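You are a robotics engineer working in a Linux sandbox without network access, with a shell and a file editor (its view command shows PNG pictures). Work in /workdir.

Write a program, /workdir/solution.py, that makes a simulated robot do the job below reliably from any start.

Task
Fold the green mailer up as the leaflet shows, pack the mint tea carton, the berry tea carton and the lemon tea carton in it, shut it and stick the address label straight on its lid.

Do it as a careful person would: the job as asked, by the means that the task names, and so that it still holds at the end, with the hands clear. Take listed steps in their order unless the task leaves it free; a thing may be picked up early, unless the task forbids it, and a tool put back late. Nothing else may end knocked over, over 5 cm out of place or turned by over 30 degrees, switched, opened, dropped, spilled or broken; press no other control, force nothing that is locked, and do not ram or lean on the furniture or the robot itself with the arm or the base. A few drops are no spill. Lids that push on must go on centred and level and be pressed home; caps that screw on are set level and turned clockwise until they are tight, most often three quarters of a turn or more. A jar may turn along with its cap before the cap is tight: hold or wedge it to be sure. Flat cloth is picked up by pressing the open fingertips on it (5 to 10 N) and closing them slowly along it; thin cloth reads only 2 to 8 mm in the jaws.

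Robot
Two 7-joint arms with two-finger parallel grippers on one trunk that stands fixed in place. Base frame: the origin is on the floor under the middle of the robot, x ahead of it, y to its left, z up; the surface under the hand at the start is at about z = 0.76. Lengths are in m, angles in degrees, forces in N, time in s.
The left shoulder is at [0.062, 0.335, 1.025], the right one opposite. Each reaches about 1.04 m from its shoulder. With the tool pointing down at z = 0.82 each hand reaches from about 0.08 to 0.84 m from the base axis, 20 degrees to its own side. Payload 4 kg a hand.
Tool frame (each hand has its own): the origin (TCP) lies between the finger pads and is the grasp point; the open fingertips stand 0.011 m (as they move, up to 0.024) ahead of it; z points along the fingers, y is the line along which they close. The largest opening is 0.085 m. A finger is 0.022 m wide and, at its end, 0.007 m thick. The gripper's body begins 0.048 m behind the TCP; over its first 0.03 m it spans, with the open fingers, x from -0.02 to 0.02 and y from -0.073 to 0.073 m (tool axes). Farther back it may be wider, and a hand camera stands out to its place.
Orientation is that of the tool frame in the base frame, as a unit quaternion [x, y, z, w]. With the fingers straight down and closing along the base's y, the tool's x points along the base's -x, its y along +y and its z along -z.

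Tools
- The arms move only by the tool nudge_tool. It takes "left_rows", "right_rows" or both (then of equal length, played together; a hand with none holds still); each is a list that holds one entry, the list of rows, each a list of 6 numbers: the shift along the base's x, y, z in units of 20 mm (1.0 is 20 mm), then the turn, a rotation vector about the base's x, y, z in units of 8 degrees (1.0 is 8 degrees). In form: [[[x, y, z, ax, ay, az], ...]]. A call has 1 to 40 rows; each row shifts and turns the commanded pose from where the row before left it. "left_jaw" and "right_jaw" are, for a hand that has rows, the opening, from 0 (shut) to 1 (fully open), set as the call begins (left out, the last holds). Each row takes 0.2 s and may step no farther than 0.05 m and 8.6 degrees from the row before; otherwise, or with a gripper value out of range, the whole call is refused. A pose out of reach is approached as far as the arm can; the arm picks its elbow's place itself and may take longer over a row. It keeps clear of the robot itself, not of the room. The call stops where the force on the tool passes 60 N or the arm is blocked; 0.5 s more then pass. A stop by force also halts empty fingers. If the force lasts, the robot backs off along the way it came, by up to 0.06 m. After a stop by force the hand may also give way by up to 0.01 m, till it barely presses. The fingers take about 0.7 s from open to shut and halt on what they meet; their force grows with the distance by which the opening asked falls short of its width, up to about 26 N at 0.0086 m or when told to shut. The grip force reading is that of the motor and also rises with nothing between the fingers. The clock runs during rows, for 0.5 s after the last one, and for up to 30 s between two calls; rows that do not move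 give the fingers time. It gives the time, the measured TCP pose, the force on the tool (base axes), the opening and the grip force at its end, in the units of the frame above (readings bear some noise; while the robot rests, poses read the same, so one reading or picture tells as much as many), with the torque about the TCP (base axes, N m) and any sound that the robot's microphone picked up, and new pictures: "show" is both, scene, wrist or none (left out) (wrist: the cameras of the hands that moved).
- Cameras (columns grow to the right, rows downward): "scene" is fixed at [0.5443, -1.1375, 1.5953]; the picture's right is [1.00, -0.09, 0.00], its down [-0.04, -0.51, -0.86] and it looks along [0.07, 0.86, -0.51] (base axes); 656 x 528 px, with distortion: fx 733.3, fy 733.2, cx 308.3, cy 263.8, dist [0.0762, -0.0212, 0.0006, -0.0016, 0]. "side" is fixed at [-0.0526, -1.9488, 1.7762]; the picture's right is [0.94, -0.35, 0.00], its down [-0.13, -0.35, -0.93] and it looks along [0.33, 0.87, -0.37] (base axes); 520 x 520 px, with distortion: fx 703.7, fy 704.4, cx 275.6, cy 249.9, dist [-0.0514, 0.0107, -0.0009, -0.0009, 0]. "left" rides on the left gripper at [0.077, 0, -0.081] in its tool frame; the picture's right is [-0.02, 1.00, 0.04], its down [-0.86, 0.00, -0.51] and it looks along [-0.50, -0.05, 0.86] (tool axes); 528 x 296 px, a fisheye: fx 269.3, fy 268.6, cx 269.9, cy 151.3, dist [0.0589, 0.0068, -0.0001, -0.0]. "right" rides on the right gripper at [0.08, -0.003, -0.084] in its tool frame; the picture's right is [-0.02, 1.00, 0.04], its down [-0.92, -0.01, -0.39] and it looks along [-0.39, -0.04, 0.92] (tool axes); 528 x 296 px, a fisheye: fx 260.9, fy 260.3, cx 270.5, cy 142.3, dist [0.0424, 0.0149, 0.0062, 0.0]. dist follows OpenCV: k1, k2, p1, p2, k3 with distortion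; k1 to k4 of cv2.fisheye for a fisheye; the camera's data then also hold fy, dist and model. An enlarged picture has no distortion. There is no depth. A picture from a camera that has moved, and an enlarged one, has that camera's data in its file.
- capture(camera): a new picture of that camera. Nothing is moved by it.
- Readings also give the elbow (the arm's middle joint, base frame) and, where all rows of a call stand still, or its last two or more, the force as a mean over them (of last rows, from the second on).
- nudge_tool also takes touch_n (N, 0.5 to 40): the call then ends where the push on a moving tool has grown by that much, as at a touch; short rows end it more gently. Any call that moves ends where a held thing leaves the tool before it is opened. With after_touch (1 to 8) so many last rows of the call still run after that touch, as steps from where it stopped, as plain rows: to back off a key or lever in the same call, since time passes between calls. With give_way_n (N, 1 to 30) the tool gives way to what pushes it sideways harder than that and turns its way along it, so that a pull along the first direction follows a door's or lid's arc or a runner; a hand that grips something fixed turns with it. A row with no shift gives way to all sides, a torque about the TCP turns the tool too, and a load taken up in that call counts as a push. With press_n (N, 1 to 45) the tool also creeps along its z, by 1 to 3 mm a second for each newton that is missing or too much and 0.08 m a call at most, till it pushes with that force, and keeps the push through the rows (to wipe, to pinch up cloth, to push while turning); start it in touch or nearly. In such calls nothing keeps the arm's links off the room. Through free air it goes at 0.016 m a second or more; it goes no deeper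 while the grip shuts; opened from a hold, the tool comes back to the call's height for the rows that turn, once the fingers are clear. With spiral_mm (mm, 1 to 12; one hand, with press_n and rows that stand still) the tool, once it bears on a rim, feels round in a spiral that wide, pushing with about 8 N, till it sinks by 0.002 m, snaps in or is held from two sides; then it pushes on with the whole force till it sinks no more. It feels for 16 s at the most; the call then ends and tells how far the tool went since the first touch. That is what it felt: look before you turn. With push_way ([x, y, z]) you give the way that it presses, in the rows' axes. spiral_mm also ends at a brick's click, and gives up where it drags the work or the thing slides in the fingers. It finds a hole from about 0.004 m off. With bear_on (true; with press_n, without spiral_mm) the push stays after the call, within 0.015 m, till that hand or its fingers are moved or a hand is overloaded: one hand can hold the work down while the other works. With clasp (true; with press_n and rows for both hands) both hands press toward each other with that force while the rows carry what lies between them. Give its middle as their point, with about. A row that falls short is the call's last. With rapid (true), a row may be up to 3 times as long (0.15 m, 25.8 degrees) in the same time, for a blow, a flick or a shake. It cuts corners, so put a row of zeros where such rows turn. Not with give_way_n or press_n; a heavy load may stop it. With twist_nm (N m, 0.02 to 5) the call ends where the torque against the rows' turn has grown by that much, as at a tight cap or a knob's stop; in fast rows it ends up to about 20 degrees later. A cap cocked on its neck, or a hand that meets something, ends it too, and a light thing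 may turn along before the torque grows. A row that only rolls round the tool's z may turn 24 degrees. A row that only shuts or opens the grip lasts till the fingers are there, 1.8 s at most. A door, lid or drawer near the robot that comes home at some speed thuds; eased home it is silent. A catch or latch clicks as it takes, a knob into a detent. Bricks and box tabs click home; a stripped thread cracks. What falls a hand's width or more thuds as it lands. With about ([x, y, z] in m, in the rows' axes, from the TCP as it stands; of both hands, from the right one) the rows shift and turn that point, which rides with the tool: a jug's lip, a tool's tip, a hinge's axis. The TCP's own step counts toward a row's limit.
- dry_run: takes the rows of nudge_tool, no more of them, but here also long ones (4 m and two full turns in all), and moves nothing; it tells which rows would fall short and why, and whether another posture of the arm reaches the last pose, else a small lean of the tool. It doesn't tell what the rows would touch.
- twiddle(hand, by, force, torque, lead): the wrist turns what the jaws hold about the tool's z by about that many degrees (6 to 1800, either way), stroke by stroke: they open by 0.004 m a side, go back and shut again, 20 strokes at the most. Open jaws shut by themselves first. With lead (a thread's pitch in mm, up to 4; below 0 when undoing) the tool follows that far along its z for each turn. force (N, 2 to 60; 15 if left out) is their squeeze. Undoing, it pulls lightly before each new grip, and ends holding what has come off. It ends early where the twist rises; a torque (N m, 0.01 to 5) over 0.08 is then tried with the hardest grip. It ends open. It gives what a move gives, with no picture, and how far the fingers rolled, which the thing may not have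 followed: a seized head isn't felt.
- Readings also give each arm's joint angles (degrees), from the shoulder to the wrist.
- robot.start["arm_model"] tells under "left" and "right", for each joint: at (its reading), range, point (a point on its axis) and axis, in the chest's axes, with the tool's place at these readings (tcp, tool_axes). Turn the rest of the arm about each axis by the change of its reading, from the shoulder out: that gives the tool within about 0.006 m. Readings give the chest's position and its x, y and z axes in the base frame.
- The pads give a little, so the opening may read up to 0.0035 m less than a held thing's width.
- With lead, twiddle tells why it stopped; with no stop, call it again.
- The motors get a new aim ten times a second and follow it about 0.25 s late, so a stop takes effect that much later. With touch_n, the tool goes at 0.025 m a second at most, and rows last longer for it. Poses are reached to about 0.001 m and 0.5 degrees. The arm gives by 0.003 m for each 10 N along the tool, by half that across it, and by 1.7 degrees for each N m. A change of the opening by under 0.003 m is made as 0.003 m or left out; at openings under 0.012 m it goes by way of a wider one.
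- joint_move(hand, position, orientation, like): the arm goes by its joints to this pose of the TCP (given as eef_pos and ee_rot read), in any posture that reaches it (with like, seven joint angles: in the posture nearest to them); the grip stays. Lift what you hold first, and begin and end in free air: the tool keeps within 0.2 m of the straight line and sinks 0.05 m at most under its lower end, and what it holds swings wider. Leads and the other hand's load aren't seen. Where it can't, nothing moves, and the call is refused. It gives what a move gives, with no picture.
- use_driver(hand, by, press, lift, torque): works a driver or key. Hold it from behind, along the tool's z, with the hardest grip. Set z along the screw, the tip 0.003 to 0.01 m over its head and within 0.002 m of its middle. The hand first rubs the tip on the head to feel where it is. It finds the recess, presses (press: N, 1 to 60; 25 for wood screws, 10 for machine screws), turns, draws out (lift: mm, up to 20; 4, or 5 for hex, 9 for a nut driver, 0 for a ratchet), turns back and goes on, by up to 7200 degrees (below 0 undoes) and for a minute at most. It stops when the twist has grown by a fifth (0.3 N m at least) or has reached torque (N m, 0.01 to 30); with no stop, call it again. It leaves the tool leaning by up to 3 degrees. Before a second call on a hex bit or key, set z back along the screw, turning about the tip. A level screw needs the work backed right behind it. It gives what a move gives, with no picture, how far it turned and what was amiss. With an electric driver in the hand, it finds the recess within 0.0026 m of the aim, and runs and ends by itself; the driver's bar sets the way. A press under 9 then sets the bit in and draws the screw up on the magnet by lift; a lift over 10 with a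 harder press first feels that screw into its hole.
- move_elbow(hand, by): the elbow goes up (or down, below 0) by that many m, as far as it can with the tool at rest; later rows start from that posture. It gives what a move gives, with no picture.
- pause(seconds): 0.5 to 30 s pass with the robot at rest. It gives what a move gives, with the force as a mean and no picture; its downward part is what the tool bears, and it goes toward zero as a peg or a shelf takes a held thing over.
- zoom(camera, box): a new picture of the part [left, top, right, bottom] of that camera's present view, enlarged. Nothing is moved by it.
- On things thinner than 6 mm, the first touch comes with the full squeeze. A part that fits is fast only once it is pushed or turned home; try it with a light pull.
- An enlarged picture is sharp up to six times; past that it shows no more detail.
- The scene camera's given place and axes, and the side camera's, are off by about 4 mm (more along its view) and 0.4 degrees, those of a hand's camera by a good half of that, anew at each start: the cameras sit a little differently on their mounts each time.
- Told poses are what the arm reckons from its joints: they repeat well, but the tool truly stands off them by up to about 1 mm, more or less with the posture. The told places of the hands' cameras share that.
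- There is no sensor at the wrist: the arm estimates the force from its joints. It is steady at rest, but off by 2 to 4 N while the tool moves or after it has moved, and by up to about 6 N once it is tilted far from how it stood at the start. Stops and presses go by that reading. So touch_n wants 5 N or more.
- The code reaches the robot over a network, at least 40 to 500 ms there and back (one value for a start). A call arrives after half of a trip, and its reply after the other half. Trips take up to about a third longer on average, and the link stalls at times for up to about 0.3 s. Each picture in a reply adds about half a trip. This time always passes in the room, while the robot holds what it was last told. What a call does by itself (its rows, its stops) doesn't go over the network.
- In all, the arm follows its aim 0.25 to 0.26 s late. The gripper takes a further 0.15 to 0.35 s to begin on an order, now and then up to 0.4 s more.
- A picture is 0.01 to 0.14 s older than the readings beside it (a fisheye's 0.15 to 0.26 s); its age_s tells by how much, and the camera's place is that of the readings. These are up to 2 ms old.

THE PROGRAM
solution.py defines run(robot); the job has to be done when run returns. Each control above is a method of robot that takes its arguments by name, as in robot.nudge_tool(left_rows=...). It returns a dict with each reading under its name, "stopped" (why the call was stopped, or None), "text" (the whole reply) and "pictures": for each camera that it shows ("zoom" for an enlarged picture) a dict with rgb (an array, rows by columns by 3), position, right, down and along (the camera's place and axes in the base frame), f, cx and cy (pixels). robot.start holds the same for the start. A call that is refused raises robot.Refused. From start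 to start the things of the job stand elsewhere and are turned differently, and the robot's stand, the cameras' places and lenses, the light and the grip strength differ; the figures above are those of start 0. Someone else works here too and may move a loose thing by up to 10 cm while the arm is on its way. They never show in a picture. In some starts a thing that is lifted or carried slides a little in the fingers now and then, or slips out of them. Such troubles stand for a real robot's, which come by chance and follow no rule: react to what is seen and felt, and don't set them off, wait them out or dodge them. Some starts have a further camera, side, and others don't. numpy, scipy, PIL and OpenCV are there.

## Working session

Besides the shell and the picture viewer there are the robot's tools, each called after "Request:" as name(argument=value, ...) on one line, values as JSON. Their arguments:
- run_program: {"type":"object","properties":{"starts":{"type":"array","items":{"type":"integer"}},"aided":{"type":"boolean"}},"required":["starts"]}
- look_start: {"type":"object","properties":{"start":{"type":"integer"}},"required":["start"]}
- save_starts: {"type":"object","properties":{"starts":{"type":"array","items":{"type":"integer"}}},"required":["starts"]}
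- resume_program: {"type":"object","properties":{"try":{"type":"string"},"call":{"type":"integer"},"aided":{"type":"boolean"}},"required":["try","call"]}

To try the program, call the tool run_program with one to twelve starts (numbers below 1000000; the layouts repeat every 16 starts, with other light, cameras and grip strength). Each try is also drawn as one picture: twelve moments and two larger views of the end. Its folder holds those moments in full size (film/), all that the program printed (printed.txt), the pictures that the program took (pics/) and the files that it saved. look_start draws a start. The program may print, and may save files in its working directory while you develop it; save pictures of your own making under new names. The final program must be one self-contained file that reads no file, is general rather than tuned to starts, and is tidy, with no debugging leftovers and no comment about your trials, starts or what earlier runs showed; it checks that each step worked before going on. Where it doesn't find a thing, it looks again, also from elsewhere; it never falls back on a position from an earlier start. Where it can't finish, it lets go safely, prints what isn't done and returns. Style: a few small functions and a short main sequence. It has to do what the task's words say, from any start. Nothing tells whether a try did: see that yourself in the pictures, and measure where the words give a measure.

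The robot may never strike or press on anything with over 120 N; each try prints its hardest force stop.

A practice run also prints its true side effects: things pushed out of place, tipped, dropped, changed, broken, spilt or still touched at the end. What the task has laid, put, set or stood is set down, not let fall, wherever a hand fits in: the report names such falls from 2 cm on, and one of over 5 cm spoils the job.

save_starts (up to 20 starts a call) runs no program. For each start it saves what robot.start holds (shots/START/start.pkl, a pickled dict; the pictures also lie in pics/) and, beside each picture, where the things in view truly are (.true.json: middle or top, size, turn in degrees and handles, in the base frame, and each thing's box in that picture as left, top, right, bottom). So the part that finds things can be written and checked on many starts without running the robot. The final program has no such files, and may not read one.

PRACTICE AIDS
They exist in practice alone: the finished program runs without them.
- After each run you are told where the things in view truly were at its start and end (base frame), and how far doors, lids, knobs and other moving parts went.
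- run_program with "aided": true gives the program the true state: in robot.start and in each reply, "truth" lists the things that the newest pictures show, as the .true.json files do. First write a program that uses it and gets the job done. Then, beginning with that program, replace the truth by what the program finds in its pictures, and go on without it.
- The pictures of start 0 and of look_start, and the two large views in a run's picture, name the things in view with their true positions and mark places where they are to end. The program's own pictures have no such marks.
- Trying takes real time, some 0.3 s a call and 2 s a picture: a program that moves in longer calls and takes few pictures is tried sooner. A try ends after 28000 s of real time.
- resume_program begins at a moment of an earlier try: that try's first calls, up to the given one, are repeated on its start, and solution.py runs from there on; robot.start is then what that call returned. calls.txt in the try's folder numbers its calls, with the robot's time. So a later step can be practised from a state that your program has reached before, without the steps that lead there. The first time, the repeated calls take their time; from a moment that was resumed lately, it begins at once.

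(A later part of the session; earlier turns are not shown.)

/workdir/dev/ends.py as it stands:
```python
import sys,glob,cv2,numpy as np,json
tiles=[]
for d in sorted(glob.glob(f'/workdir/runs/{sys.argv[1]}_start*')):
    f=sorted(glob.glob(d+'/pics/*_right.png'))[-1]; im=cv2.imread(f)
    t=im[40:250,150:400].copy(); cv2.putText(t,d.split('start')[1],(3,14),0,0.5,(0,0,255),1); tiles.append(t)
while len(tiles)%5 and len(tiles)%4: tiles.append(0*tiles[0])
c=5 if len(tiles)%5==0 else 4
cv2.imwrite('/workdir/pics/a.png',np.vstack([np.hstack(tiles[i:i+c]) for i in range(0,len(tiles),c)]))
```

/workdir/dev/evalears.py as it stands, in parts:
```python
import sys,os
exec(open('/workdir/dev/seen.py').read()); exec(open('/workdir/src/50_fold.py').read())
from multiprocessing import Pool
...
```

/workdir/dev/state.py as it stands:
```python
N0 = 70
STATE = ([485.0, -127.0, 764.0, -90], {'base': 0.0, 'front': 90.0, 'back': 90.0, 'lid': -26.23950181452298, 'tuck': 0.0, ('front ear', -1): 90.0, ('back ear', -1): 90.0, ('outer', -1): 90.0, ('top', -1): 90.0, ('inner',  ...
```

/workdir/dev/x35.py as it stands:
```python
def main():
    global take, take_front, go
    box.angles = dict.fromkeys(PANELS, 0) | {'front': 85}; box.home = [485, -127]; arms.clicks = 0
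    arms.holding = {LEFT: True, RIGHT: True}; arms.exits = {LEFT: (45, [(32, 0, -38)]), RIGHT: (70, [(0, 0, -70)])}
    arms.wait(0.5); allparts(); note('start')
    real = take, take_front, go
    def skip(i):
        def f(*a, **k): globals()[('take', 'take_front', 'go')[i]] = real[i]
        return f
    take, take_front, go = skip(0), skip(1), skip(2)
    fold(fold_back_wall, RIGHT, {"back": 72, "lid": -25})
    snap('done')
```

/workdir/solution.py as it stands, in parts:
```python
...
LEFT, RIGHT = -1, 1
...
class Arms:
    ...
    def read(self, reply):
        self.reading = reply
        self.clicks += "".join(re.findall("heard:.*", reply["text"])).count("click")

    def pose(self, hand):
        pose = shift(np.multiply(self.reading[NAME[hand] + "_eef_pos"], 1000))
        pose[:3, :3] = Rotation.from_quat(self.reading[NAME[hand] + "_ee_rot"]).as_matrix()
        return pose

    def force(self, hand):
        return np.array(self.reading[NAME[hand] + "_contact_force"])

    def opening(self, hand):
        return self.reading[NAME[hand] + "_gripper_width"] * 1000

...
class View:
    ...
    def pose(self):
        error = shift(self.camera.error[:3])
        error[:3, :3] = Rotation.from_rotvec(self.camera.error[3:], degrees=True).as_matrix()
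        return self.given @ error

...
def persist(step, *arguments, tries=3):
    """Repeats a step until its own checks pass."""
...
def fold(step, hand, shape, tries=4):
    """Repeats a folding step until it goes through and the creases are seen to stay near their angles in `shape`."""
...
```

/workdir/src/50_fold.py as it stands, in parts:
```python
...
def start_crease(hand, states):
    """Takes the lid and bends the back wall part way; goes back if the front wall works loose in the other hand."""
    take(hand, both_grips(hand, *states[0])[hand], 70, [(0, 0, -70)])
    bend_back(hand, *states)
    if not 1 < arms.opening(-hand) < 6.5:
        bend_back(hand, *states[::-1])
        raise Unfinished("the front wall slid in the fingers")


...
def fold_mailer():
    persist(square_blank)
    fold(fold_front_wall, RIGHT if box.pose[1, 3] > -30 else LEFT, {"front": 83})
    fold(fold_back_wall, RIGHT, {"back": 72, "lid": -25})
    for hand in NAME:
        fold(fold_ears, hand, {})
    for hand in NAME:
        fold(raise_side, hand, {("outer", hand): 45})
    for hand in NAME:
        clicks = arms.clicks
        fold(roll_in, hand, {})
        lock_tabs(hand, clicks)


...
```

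View /workdir/runs/095_start70006/film.png

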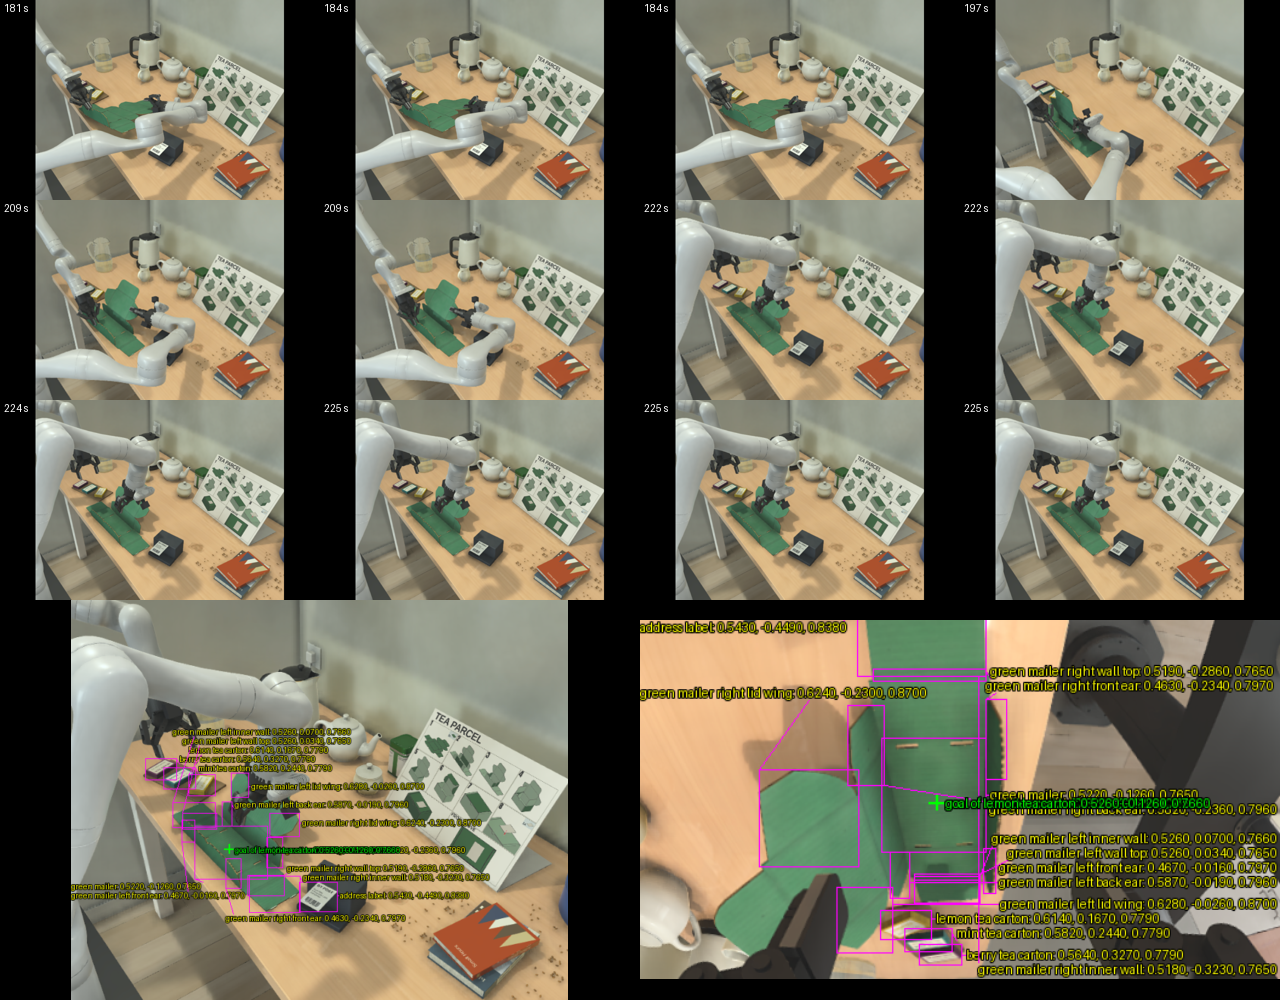

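```bash
cd /workdir && python3 - <<'E'
p='src/50_fold.py'; s=open(p).read()
s=s.replace("    if not 1 < arms.opening(-hand) < 6.5:\n","    if arms.force(-hand)[2] > 16 or not 1 < arms.opening(-hand) < 6.5:\n"); open(p,'w').write(s)
E
cat src/*.py dev/dbg.py dev/state.py dev/x35.py > solution.py
```

```text
(no output)
```

Request:
resume_program(try="090_start70006", call=70, aided=true)

```text
start 70006: the program ran to its end; ended at 281 s after 45 calls; force stops 0; side effects: none; picture: runs/096_start70006/film.png
truly, at the start (base frame, m): green mailer middle [0.579, -0.112, 0.765], turned -135.0 degrees; mint tea carton middle [0.566, 0.239, 0.779], turned 5.0 degrees; green mailer inside top [0.582, -0.115, 0.766], turned -135.0 degrees; berry tea carton middle [0.557, 0.324, 0.779], turned -170.0 degrees; lemon tea carton middle [0.589, 0.159, 0.779], turned -149.0 degrees; address label middle [0.543, -0.449, 0.838], turned -77.0 degrees; tea carton board middle [0.578, 0.234, 0.767], turned 7.0 degrees; green mailer right front ear middle [0.441, -0.129, 0.765], turned to -0.0 degrees (shut 90.0, open 0.0); green mailer right wall top middle [0.467, -0.226, 0.765], turned to 0.0 degrees (shut 90.0, open 0.0); green mailer right outer wall middle [0.493, -0.199, 0.765], turned to -0.0 degrees (shut 90.0, open 0.0); green mailer right inner wall middle [0.441, -0.252, 0.765], turned to 0.0 degrees (shut 90.0, open 0.0); green mailer left front ear middle [0.594, 0.027, 0.765], turned to -0.0 degrees (shut 90.0, open 0.0); green mailer front wall middle [0.517, -0.05, 0.765], turned to 0.0 degrees (shut 90.0, open 0.0); green mailer right back ear middle [0.565, -0.25, 0.765], turned to 0.0 degrees (shut 90.0, open 0.0); green mailer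 back wall middle [0.642, -0.174, 0.765], turned to -0.0 degrees (shut 90.0, open 0.0); water jug middle [0.783, 0.45, 0.868], turned 123.0 degrees
truly, at the end (base frame, m): green mailer middle [0.518, -0.128, 0.765], turned -90.0 degrees; mint tea carton middle [0.561, 0.244, 0.779], turned 2.0 degrees; green mailer inside top [0.522, -0.128, 0.766], turned -90.0 degrees; berry tea carton middle [0.557, 0.328, 0.779], turned -173.0 degrees; lemon tea carton middle [0.58, 0.163, 0.779], turned -152.0 degrees; address label middle [0.543, -0.449, 0.838], turned -77.0 degrees; green mailer right lid wing middle [0.63, -0.231, 0.867], turned to 0.1 degrees (shut 90.0, open 0.0); green mailer left lid wing middle [0.631, -0.026, 0.868], turned to 1.3 degrees (shut 90.0, open 0.0); green mailer right front ear middle [0.458, -0.237, 0.797], turned to -0.3 degrees (shut 90.0, open 0.0); green mailer left front ear middle [0.459, -0.019, 0.797], turned to 0.2 degrees (shut 90.0, open 0.0); green mailer right back ear middle [0.584, -0.237, 0.795], turned to -1.4 degrees (shut 90.0, open 0.0); green mailer left back ear middle [0.584, -0.019, 0.795], turned to -0.9 degrees (shut 90.0, open 0.0); green mailer left inner wall middle [0.519, 0.068, 0.767], turned to 1.2 degrees (shut 90.0, open 0.0); green mailer right wall top middle [0.518, -0.288, 0.765], turned to 0.1 degrees (shut 90.0, open 0.0); green mailer right inner wall middle [0.518, -0.325, 0.766], turned to 0.1 degrees (shut 90.0, open 0.0); green mailer left wall top middle [0.519, 0.032, 0.765], turned to 1.2 degrees (shut 90.0, open 0.0)
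truly, parts that move: green mailer right front ear turns from 90 (shut) to 0 (open) degrees: -0 at the start, -0.5 to -0 on the way, -0.3 at the end; green mailer right wall top turns from 90 (shut) to 0 (open) degrees: 0 at the start, 0 to 0.1 on the way, 0.1 at the end; green mailer right outer wall turns from 90 (shut) to 0 (open) degrees: -0 at the start, -0 to 0.5 on the way, 0.5 at the end; green mailer right inner wall turns from 90 (shut) to 0 (open) degrees: 0 at the start, 0 to 0.1 on the way, 0.1 at the end; green mailer left front ear turns from 90 (shut) to 0 (open) degrees: -0 at the start, -1.2 to 0.4 on the way, 0.2 at the end; green mailer front wall turns from 90 (shut) to 0 (open) degrees: 0 at the start, 0 to 113.2 on the way, 79.3 at the end; green mailer right back ear turns from 90 (shut) to 0 (open) degrees: 0 at the start, -6.2 to 0.1 on the way, -1.4 at the end; green mailer back wall turns from 90 (shut) to 0 (open) degrees: -0 at the start, -2.5 to 137.9 on the way, 70 at the end
```

```bash
cd /workdir && cat runs/096_start70006/log.txt | cut -c1-220; python3 dev/ends.py 090; for s in 70000 70009 70010; do echo $s; cat runs/090_start$s/printed.txt | head -5; done
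```

```text
      all: F=87 lid=-8 Rw=6
#74 start r F(4,-2,1) e(0,0,0) w3.2 box(-18,2,71,1,t18) F=87 lid=-8 Rw=6 
#74 rolled r F(4,-2,1) e(0,0,0) w3.2 box(-18,2,71,1,t18) F=87 lid=-8 Rw=6 
#75 bent [  9.1 -10.6   5.9] [-7.8 10.  23.9] 4.8 r F(11,9,6) e(5,6,6) w3.2 box(-3,-11,14,1,t15) B=23 F=113 lid=5 
#76 bent [ 0.3 -7.3  1.8] [-4.3  2.2 -2.6] 3.2 r F(7,0,2) e(-3,-4,-4) w3.2 box(-23,-2,69,0,t22) B=5 F=82 Lo=3 Lt=10 lid=-10 
   TROUBLE fold_back_wall the front wall slid in the fingers
#86 [0] see mailer q=0.49 [ 486.3 -129.3  764.   -90.4] err [ 6.3 -0.7  1.  -0.4] tilt 10 F=95 B=67 lid=-26 | F=84
#86 [1] see mailer q=0.61 [ 486.  -123.4  764.   -90.3] err [ 0.4 -1.   1.  -0.3] tilt 10 F=95 B=-0 lid=36 | F=84
#86 [2] see mailer q=0.87 [ 486.  -123.3  764.   -90.3] err [ 0.3 -1.   1.  -0.3] tilt 10 F=95 B=-0 lid=-0 | F=84
#89 taken l F(-0,-1,-2) e(-0,0,-0) w2.7 box(-0,-1,9,0,t9) B=12 F=79 
#91 rolled l F(1,-2,-2) e(0,-0,-0) w2.7 box(-20,-3,93,0,t30) B=13 F=68 Lt=4 
#94 taken r F(5,-1,2) e(0,0,0) w3.2 box(-20,-4,93,0,t31) B=12 F=67 Lt=5 
#95 bent [ 5.8 -7.7  2.5] [-8.4  3.3 -4.2] 2.7 r F(8,6,2) e(4,4,2) w3.2 box(0,-5,9,-1,t7) B=60 F=87 lid=-9 
#96 bent [-1.1 -6.8 10.5] [-4.7  3.7 -4.8] 3.2 r F(7,-1,10) e(-1,-3,3) w3.2 box(-2,0,9,1,t9) B=129 F=71 lid=-40 
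#97 bent [-1.8 -5.9  6.2] [-0.8  0.4 -3.7] 2.7 r F(6,-2,6) e(0,0,0) w3.2 box(-1,-1,8,1,t7) B=138 F=68 lid=-45 
#99 bent [ 1.1 -5.6 10.9] [-0.8  2.2 -3.2] 3.2 r F(6,1,11) e(-1,0,3) w3.2 box(-1,-1,9,1,t9) B=96 F=79 lid=-39 
#109 [3] see mailer q=0.62 [ 518.1 -127.8  764.   -90.4] err [-0.2  0.1  1.  -0.4] tilt 0 F=100 B=72 lid=-25 | 
#109 [4] see mailer q=0.62 [ 518.1 -127.8  764.   -90.4] err [-0.2  0.1  1.  -0.4] tilt 0 F=100 B=71 lid=-25 | 
#109 [5] see mailer q=0.25 [ 518.1 -127.7  764.   -90.4] err [-0.3  0.1  1.  -0.4] tilt 0 F=101 B=-5 lid=-4 | 
      all: 
RESULT mint  [-372.   43.   24.   92.] t0 berry [-456.   39.   24.  -83.] t0 lemon [-291.   62.   24.  -62.] t0 addre [321.  25.  76.  13.] t0 B=70 F=79 lid=-22
70000
The mailer is folded, packed, shut and labelled.
70009
The mailer is folded, packed, shut and labelled.
70010
The mailer is folded, packed, shut and labelled.
```

```bash
cd /workdir && cat src/60_pack.py src/70_main.py
```

```text
# Packing

def over_carton(carton, height):
    """The left hand with its fingertips `height` above a carton's top, closing across its width."""
    heading = wrap(place_of(carton)[3], bearing(carton[:3, 3] - shoulder(LEFT)) - 72, 180)
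    return within_reach(LEFT, tool(carton[:3, 3] + height * Z, -Z, np.array([cos(heading), sin(heading), 0]), (0, 0, fingertip(55))))


def spot_carton(name, views, guess, reach):
    """The pose and width of a carton, found by the panel on its top or, if it has turned over, by its colour."""
    for colour, shape, needed, ratio in ((CARTONS[name], CARTON_PANEL, 0.5, 0.68), (UNDERSIDES[name], CARTON, 0.62, 0.63)):
        pose, size, agreement = find_block(views, colour, shape, guess, reach, (2, 3))
        seen(name + ' tea carton', views, block_faces(pose, *size, 0), agreement, pose, size)
        if agreement > needed:
            return pose, size[0] * ratio
    return None, None


def stack_top(layer):
    return box.pose @ shift(0, 8, 20 + 17 * layer)


def aside(carton):
    """How far a carton lies to the right of the mailer's middle."""
    return apply(np.linalg.inv(box.pose), carton[:3, 3])[0]


def inside(carton):
    return np.linalg.norm((carton - box.pose)[:2, 3]) < 75


def find_carton(name, layer):
    """Searches the table and the mailer for a carton and ends with the left hand right above it."""
    for x, y, yaw in ((540, 330, -90), (540, 200, -90), (520, 85, 0), (520, 0, 0), (660, 400, -90), (420, 400, -90)):
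        guess = placed(x, y + box.pose[1, 3], box.table + 25, yaw)
        for height, reach in ((200, 270 if yaw else 132), (100, 132), (100, 132), (100, 132)):
            arms.travel({LEFT: over_carton(guess, height)}, box.table + (260 if height > 100 else 150), jaw=85)
            pose, width = spot_carton(name, arms.look(LEFT), guess, reach)
            if pose is None:
                break
            if height == 100 and apart(pose, guess) < 20:
                return pose, width
            guess = placed(*pose[:2, 3], stack_top(layer)[2, 3] if inside(pose) else box.table + 24, place_of(pose)[3])
    raise Unfinished(f"the {name} tea carton was not found")


def slide_carton(carton, *offsets):
    """Draws a carton by its top through these level offsets."""
    arms.move(LEFT, [shift(14 * unit(offsets[0])) @ over_carton(carton, height) for height in [60] * 5 + [20]], jaw=0)
    arms.exits[LEFT] = None, [(0, 0, -90)]
    rise(LEFT, -60, stride=1.5, touch_n=6)
    arms.move(LEFT, [shift(offset - Z) @ arms.pose(LEFT) for offset in (0, *offsets)], stride=4); note('shuffled', local(LEFT)[:3, 3])
    let_go(LEFT)


def draw_clear(carton):
    """Slides a carton away from the mailer's side wall, with the hand's slim side toward that wall."""
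    square = placed(*carton[:3, 3], place_of(box.pose)[3])
    slide_carton(square, (182 * np.sign(aside(carton)) - aside(carton)) * box.pose[:3, 0])


def pick_carton(name, layer):
    """Grips a carton, or makes room round it first; one that has slipped into the mailer is drawn toward the middle."""
    let_go(LEFT)
    carton, width = find_carton(name, layer)
    if inside(carton):
        limit = (25 if layer else 60) * (X + Y)
        return slide_carton(carton, np.clip((stack_top(layer) - carton)[:3, 3], -limit, limit))
    if abs(aside(carton)) < 160:
        draw_clear(carton)
        raise Unfinished(f"the {name} tea carton lies too close to the mailer")
    arms.move(LEFT, [over_carton(carton, 40)] * 4 + [over_carton(carton, 8)], jaw=width + 8)
    arms.exits[LEFT] = width + 8, [(0, 0, -90)]
    arms.move(LEFT, [over_carton(carton, -26)], stride=2, touch_n=6)
    depth = (over_carton(carton, 0) - arms.pose(LEFT))[2, 3]; note('down', depth)
    rise(LEFT, np.clip(depth - 13, 1, 3))
    arms.grip(LEFT, width - 6); note('grasped', width, arms.reading['left_grasp_force'])
    if not arms.holding[LEFT]:
        if depth < 10:
            slide_carton(carton, *np.outer((18, -18, 0), carton[:3, 1]))
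        raise Unfinished(f"the fingers missed the {name} tea carton")


def set_carton(name, layer):
    """Carries a carton over the side wall and lowers it until it rests on the stack."""
    above = tool((0, 4, 112), point=(0, 0, 0))
    rise(LEFT, 30, stride=8)
    box.locate(arms.look(RIGHT))
    if local(LEFT)[0, 3] < -200:
        travel(LEFT, shift(-235, 0, -57) @ above, height=55, stride=20); note('beside')
        go(LEFT, [shift(-170, 0, 0) @ above, above], stride=20)
    else:
        travel(LEFT, above, height=112, stride=20)
    for v in (-10, 10, 0):
        if not rise(LEFT, 17 * layer - 76, stride=5, touch_n=6):
            go(LEFT, [shift(0, 4, 0) @ local(LEFT)], stride=2)
        note('set', local(LEFT)[:3, 3])
        if local(LEFT)[2, 3] < 78:
            touch_down(LEFT)
            return let_go(LEFT)
        go(LEFT, [above, shift(0, v, 0) @ above], stride=10)
    raise Unfinished(f"the {name} tea carton caught on the mailer's rim")


def stacked(name, layer):
    for u, z in ((0, 138), (-30, 120), (30, 170)):
        travel(LEFT, tool((u, 0, z)), height=140)
        carton, _ = spot_carton(name, arms.look(LEFT), stack_top(layer), 45)
        if carton is not None:
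            return apart(carton, stack_top(layer)) < 34
    return False


def pack_carton(name, layer):
    if not arms.holding[LEFT]:
        persist(pick_carton, name, layer)
    if arms.holding[LEFT]:
        set_carton(name, layer)
    if not stacked(name, layer):
        raise Unfinished(f"the {name} tea carton does not lie in its place")


def pack_cartons():
    find_mailer()
    for layer, name in enumerate(CARTONS):
        persist(pack_carton, name, layer)
    find_mailer()


# Labelling

def spot_label(views, guess, reach):
    fits = [find_block(views, colour, LABEL, guess, reach, (0.15, 0.5)) for colour in (white, whitest(0), whitest(1))]
    pose, _, agreement = max(fits, key=lambda fit: fit[2])
    seen('address label', views, block_faces(pose, *LABEL), agreement, pose, [round(fit[2], 2) for fit in fits])
    return placed(*pose[:3, 3], wrap(place_of(pose)[3], place_of(guess)[3], 180)) if agreement > 0.6 else None


def find_label():
    """Finds the label on its feeder from above, and measures it from close by."""
    for x, y in np.add([(480, -330), (400, -300), (560, -300), (480, -420), (480, -240)], (0, box.home[1])):
        views = [look_from({RIGHT: tool((x + ahead, y + 50, 1020), -Z, Y)})[0] for ahead in (90, 0)]
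        label, views = spot_label(views, placed(x, y, box.table + 75, -90), 120), []
        for back, height in ((140, 70), (112, 40)):
            if label is not None:
                arms.travel({RIGHT: label @ tool((49, -back, height), leaning(X, 15), -X)}, box.table + 170)
                views += arms.look(RIGHT)
                label = spot_label(views, label, 102)
        if label is not None:
            return label
    raise Unfinished("the address label was not found")


def label_grip(slant, tilt=0):
    """A grip on the corner of the label's free end, in the label's frame."""
    outward = np.array([cos(slant), -sin(slant), 0])
    return tool((13, -23, 0), leaning(outward, 90 - tilt), np.cross(Z, outward))


def pick_label():
    """Peels the label off its feeder and returns the slant of the grip."""
    let_go(RIGHT)
    label = find_label()
    slant = np.clip(place_of(label)[3] + 112, 0, 45)
    grip, back = label @ label_grip(slant, 12), (0, 9, -44)
    arms.travel({RIGHT: grip @ shift(back)}, box.table + 160, jaw=22); note('pre')
    arms.exits[RIGHT] = 22, [back]
    arms.move(RIGHT, [grip], stride=5, touch_n=10)
    arms.grip(RIGHT, 0); note('gripped')
    arms.move(RIGHT, [shift(10 * Z - 25 * label[:3, 1]) @ grip], stride=3); note('peeled')
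    if not 0.15 < arms.opening(RIGHT) < 1.5:
        raise Unfinished("the fingers missed the address label")
    return slant


def fingers_on_label(u, v, height):
    return LABEL_PLACE @ tool((u, v, height), -Z, -X)


def label_slip(views, pose):
    """How far the label is seen to have slid from the pose in which the fingers should hold it."""
    faces = lambda values: block_faces(pose @ placed(*values), *LABEL)
    values, agreement = refine(views, white, faces, np.zeros(4), [5, 5, 1, 8]); seen('address label', views, faces(values), agreement, pose @ placed(*values), values)
    return placed(*values[:2], 0, values[3]) if agreement > 0.6 else np.eye(4)


def lay_label(slant):
    """Brings the label's left edge down on the lid, pins it there and draws the holding fingers out."""
    grip = label_grip(slant)
    laid = LABEL_PLACE @ turn(Z, 1) @ turn(-Y, 24 + slant / 9, (-25, 0, 0))
    arms.travel({LEFT: lookout(LEFT)}, box.table + 215)
    box.locate(arms.look(LEFT))
    travel(RIGHT, shift(0, 0, 12) @ laid @ grip, height=140); note('shown')
    travel(LEFT, fingers_on_label(-5, 0, 95), height=200, jaw=85)
    laid = laid @ np.linalg.inv(label_slip(arms.look(LEFT), arms.pose(RIGHT) @ np.linalg.inv(grip))) @ grip
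    go(RIGHT, [shift(0, 0, 12) @ laid, shift(0, 0, 1.5) @ laid], stride=6); note('laid')
    travel(LEFT, fingers_on_label(-16, 27, 8), jaw=0)
    arms.grip(RIGHT, 8)
    press(LEFT, 12); note('pressed')
    del arms.exits[RIGHT]
    go(RIGHT, [shift(25 * cos(slant), -25 * sin(slant), 4) @ laid, shift(52, 0, 17) @ laid], stride=2); note('out')


def stick_label():
    lay_label(persist(pick_label))
    for u, v in ((12, 25), (12, 8), (-12, 8), (-12, -8), (12, -8), (12, -25), (-12, -25)):
        let_go(LEFT)
        go(LEFT, [fingers_on_label(u, v, 20), fingers_on_label(u, v, 2)])
        press(LEFT, 12)
    find_mailer()
    label = spot_label(arms.look(*NAME), box.pose @ LABEL_PLACE, 60)
    if label is None or abs(place_of(np.linalg.inv(box.pose) @ label)[3]) > 5:
        raise Unfinished("the address label was not seen straight on the shut lid")


# The job

def withdraw():
    """Sets down whatever is still held and takes the hands away."""
    for hand in NAME:
        with contextlib.suppress(Unfinished, arms.robot.Refused):
            if arms.holding[hand]:
                rise(hand, -120, stride=3, touch_n=6)
            let_go(hand)
            rise(hand, max(0, 215 - local(hand)[2, 3]))


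def run(robot):
    global arms, box
    arms, box = Arms(robot), Mailer()
    jobs = [fold_mailer, pack_cartons, shut_mailer, stick_label]
    try:
        while jobs:
            jobs[0]()
            jobs.pop(0)
        print("The mailer is folded, packed, shut and labelled.")
    except (Unfinished, robot.Refused) as trouble:
        withdraw()
        print(f"Stopped because {trouble}. Not done:", ", ".join(job.__name__.replace("_", " ") for job in jobs))
```

View /workdir/pics/a.png

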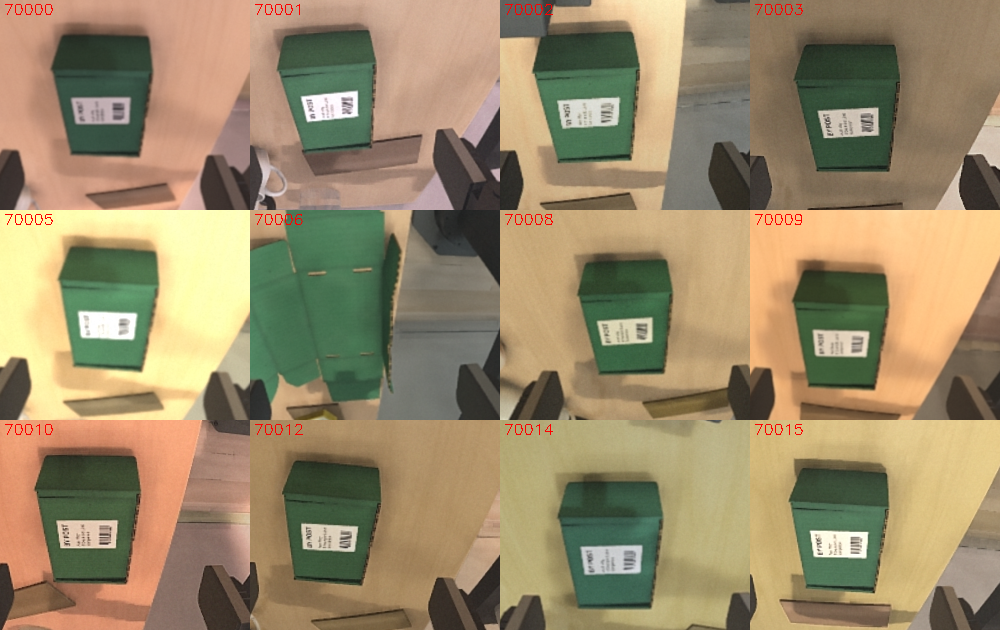

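```bash
cd /workdir && python3 - <<'E'
p='src/50_fold.py'; s=open(p).read()
s=s.replace('fold(fold_back_wall, RIGHT, {"back": 72, "lid": -25})','fold(fold_back_wall, RIGHT, {"front": 78, "back": 72, "lid": -25})'); open(p,'w').write(s)
E
cat mk.sh dev/x1.py; cat > dev/x36.py <<'E'
def main():
    persist(square_blank)
    fold(fold_front_wall, RIGHT if box.pose[1, 3] > -30 else LEFT, {"front": 83})
    fold(fold_back_wall, RIGHT, {"front": 78, "back": 72, "lid": -25})
E
./mk.sh x36; tail -8 solution.py
```

```text
#!/bin/bash
# mk.sh EXP [TRY CALL [STATEKEY]]
cd /workdir
if [ -n "$2" ]; then python3 st.py $2 $3 $4; else echo "STATE = None" > dev/state.py; fi
cat src/*.py dev/dbg.py dev/state.py dev/$1.py > solution.py; python3 -m py_compile solution.py
def main():
    import builtins
    global print
    print = lambda *a, **k: builtins.print(*a, **k) if k else log('RESULT', *a)
    real_run(spy)
def result():
    if EVER: log('RESULT', *[rel(n) for n in ('mint tea carton', 'berry tea carton', 'lemon tea carton', 'address label')], parts(EVER))
    hush()
STATE = None
def main():
    persist(square_blank)
    fold(fold_front_wall, RIGHT if box.pose[1, 3] > -30 else LEFT, {"front": 83})
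    fold(fold_back_wall, RIGHT, {"front": 78, "back": 72, "lid": -25})
```

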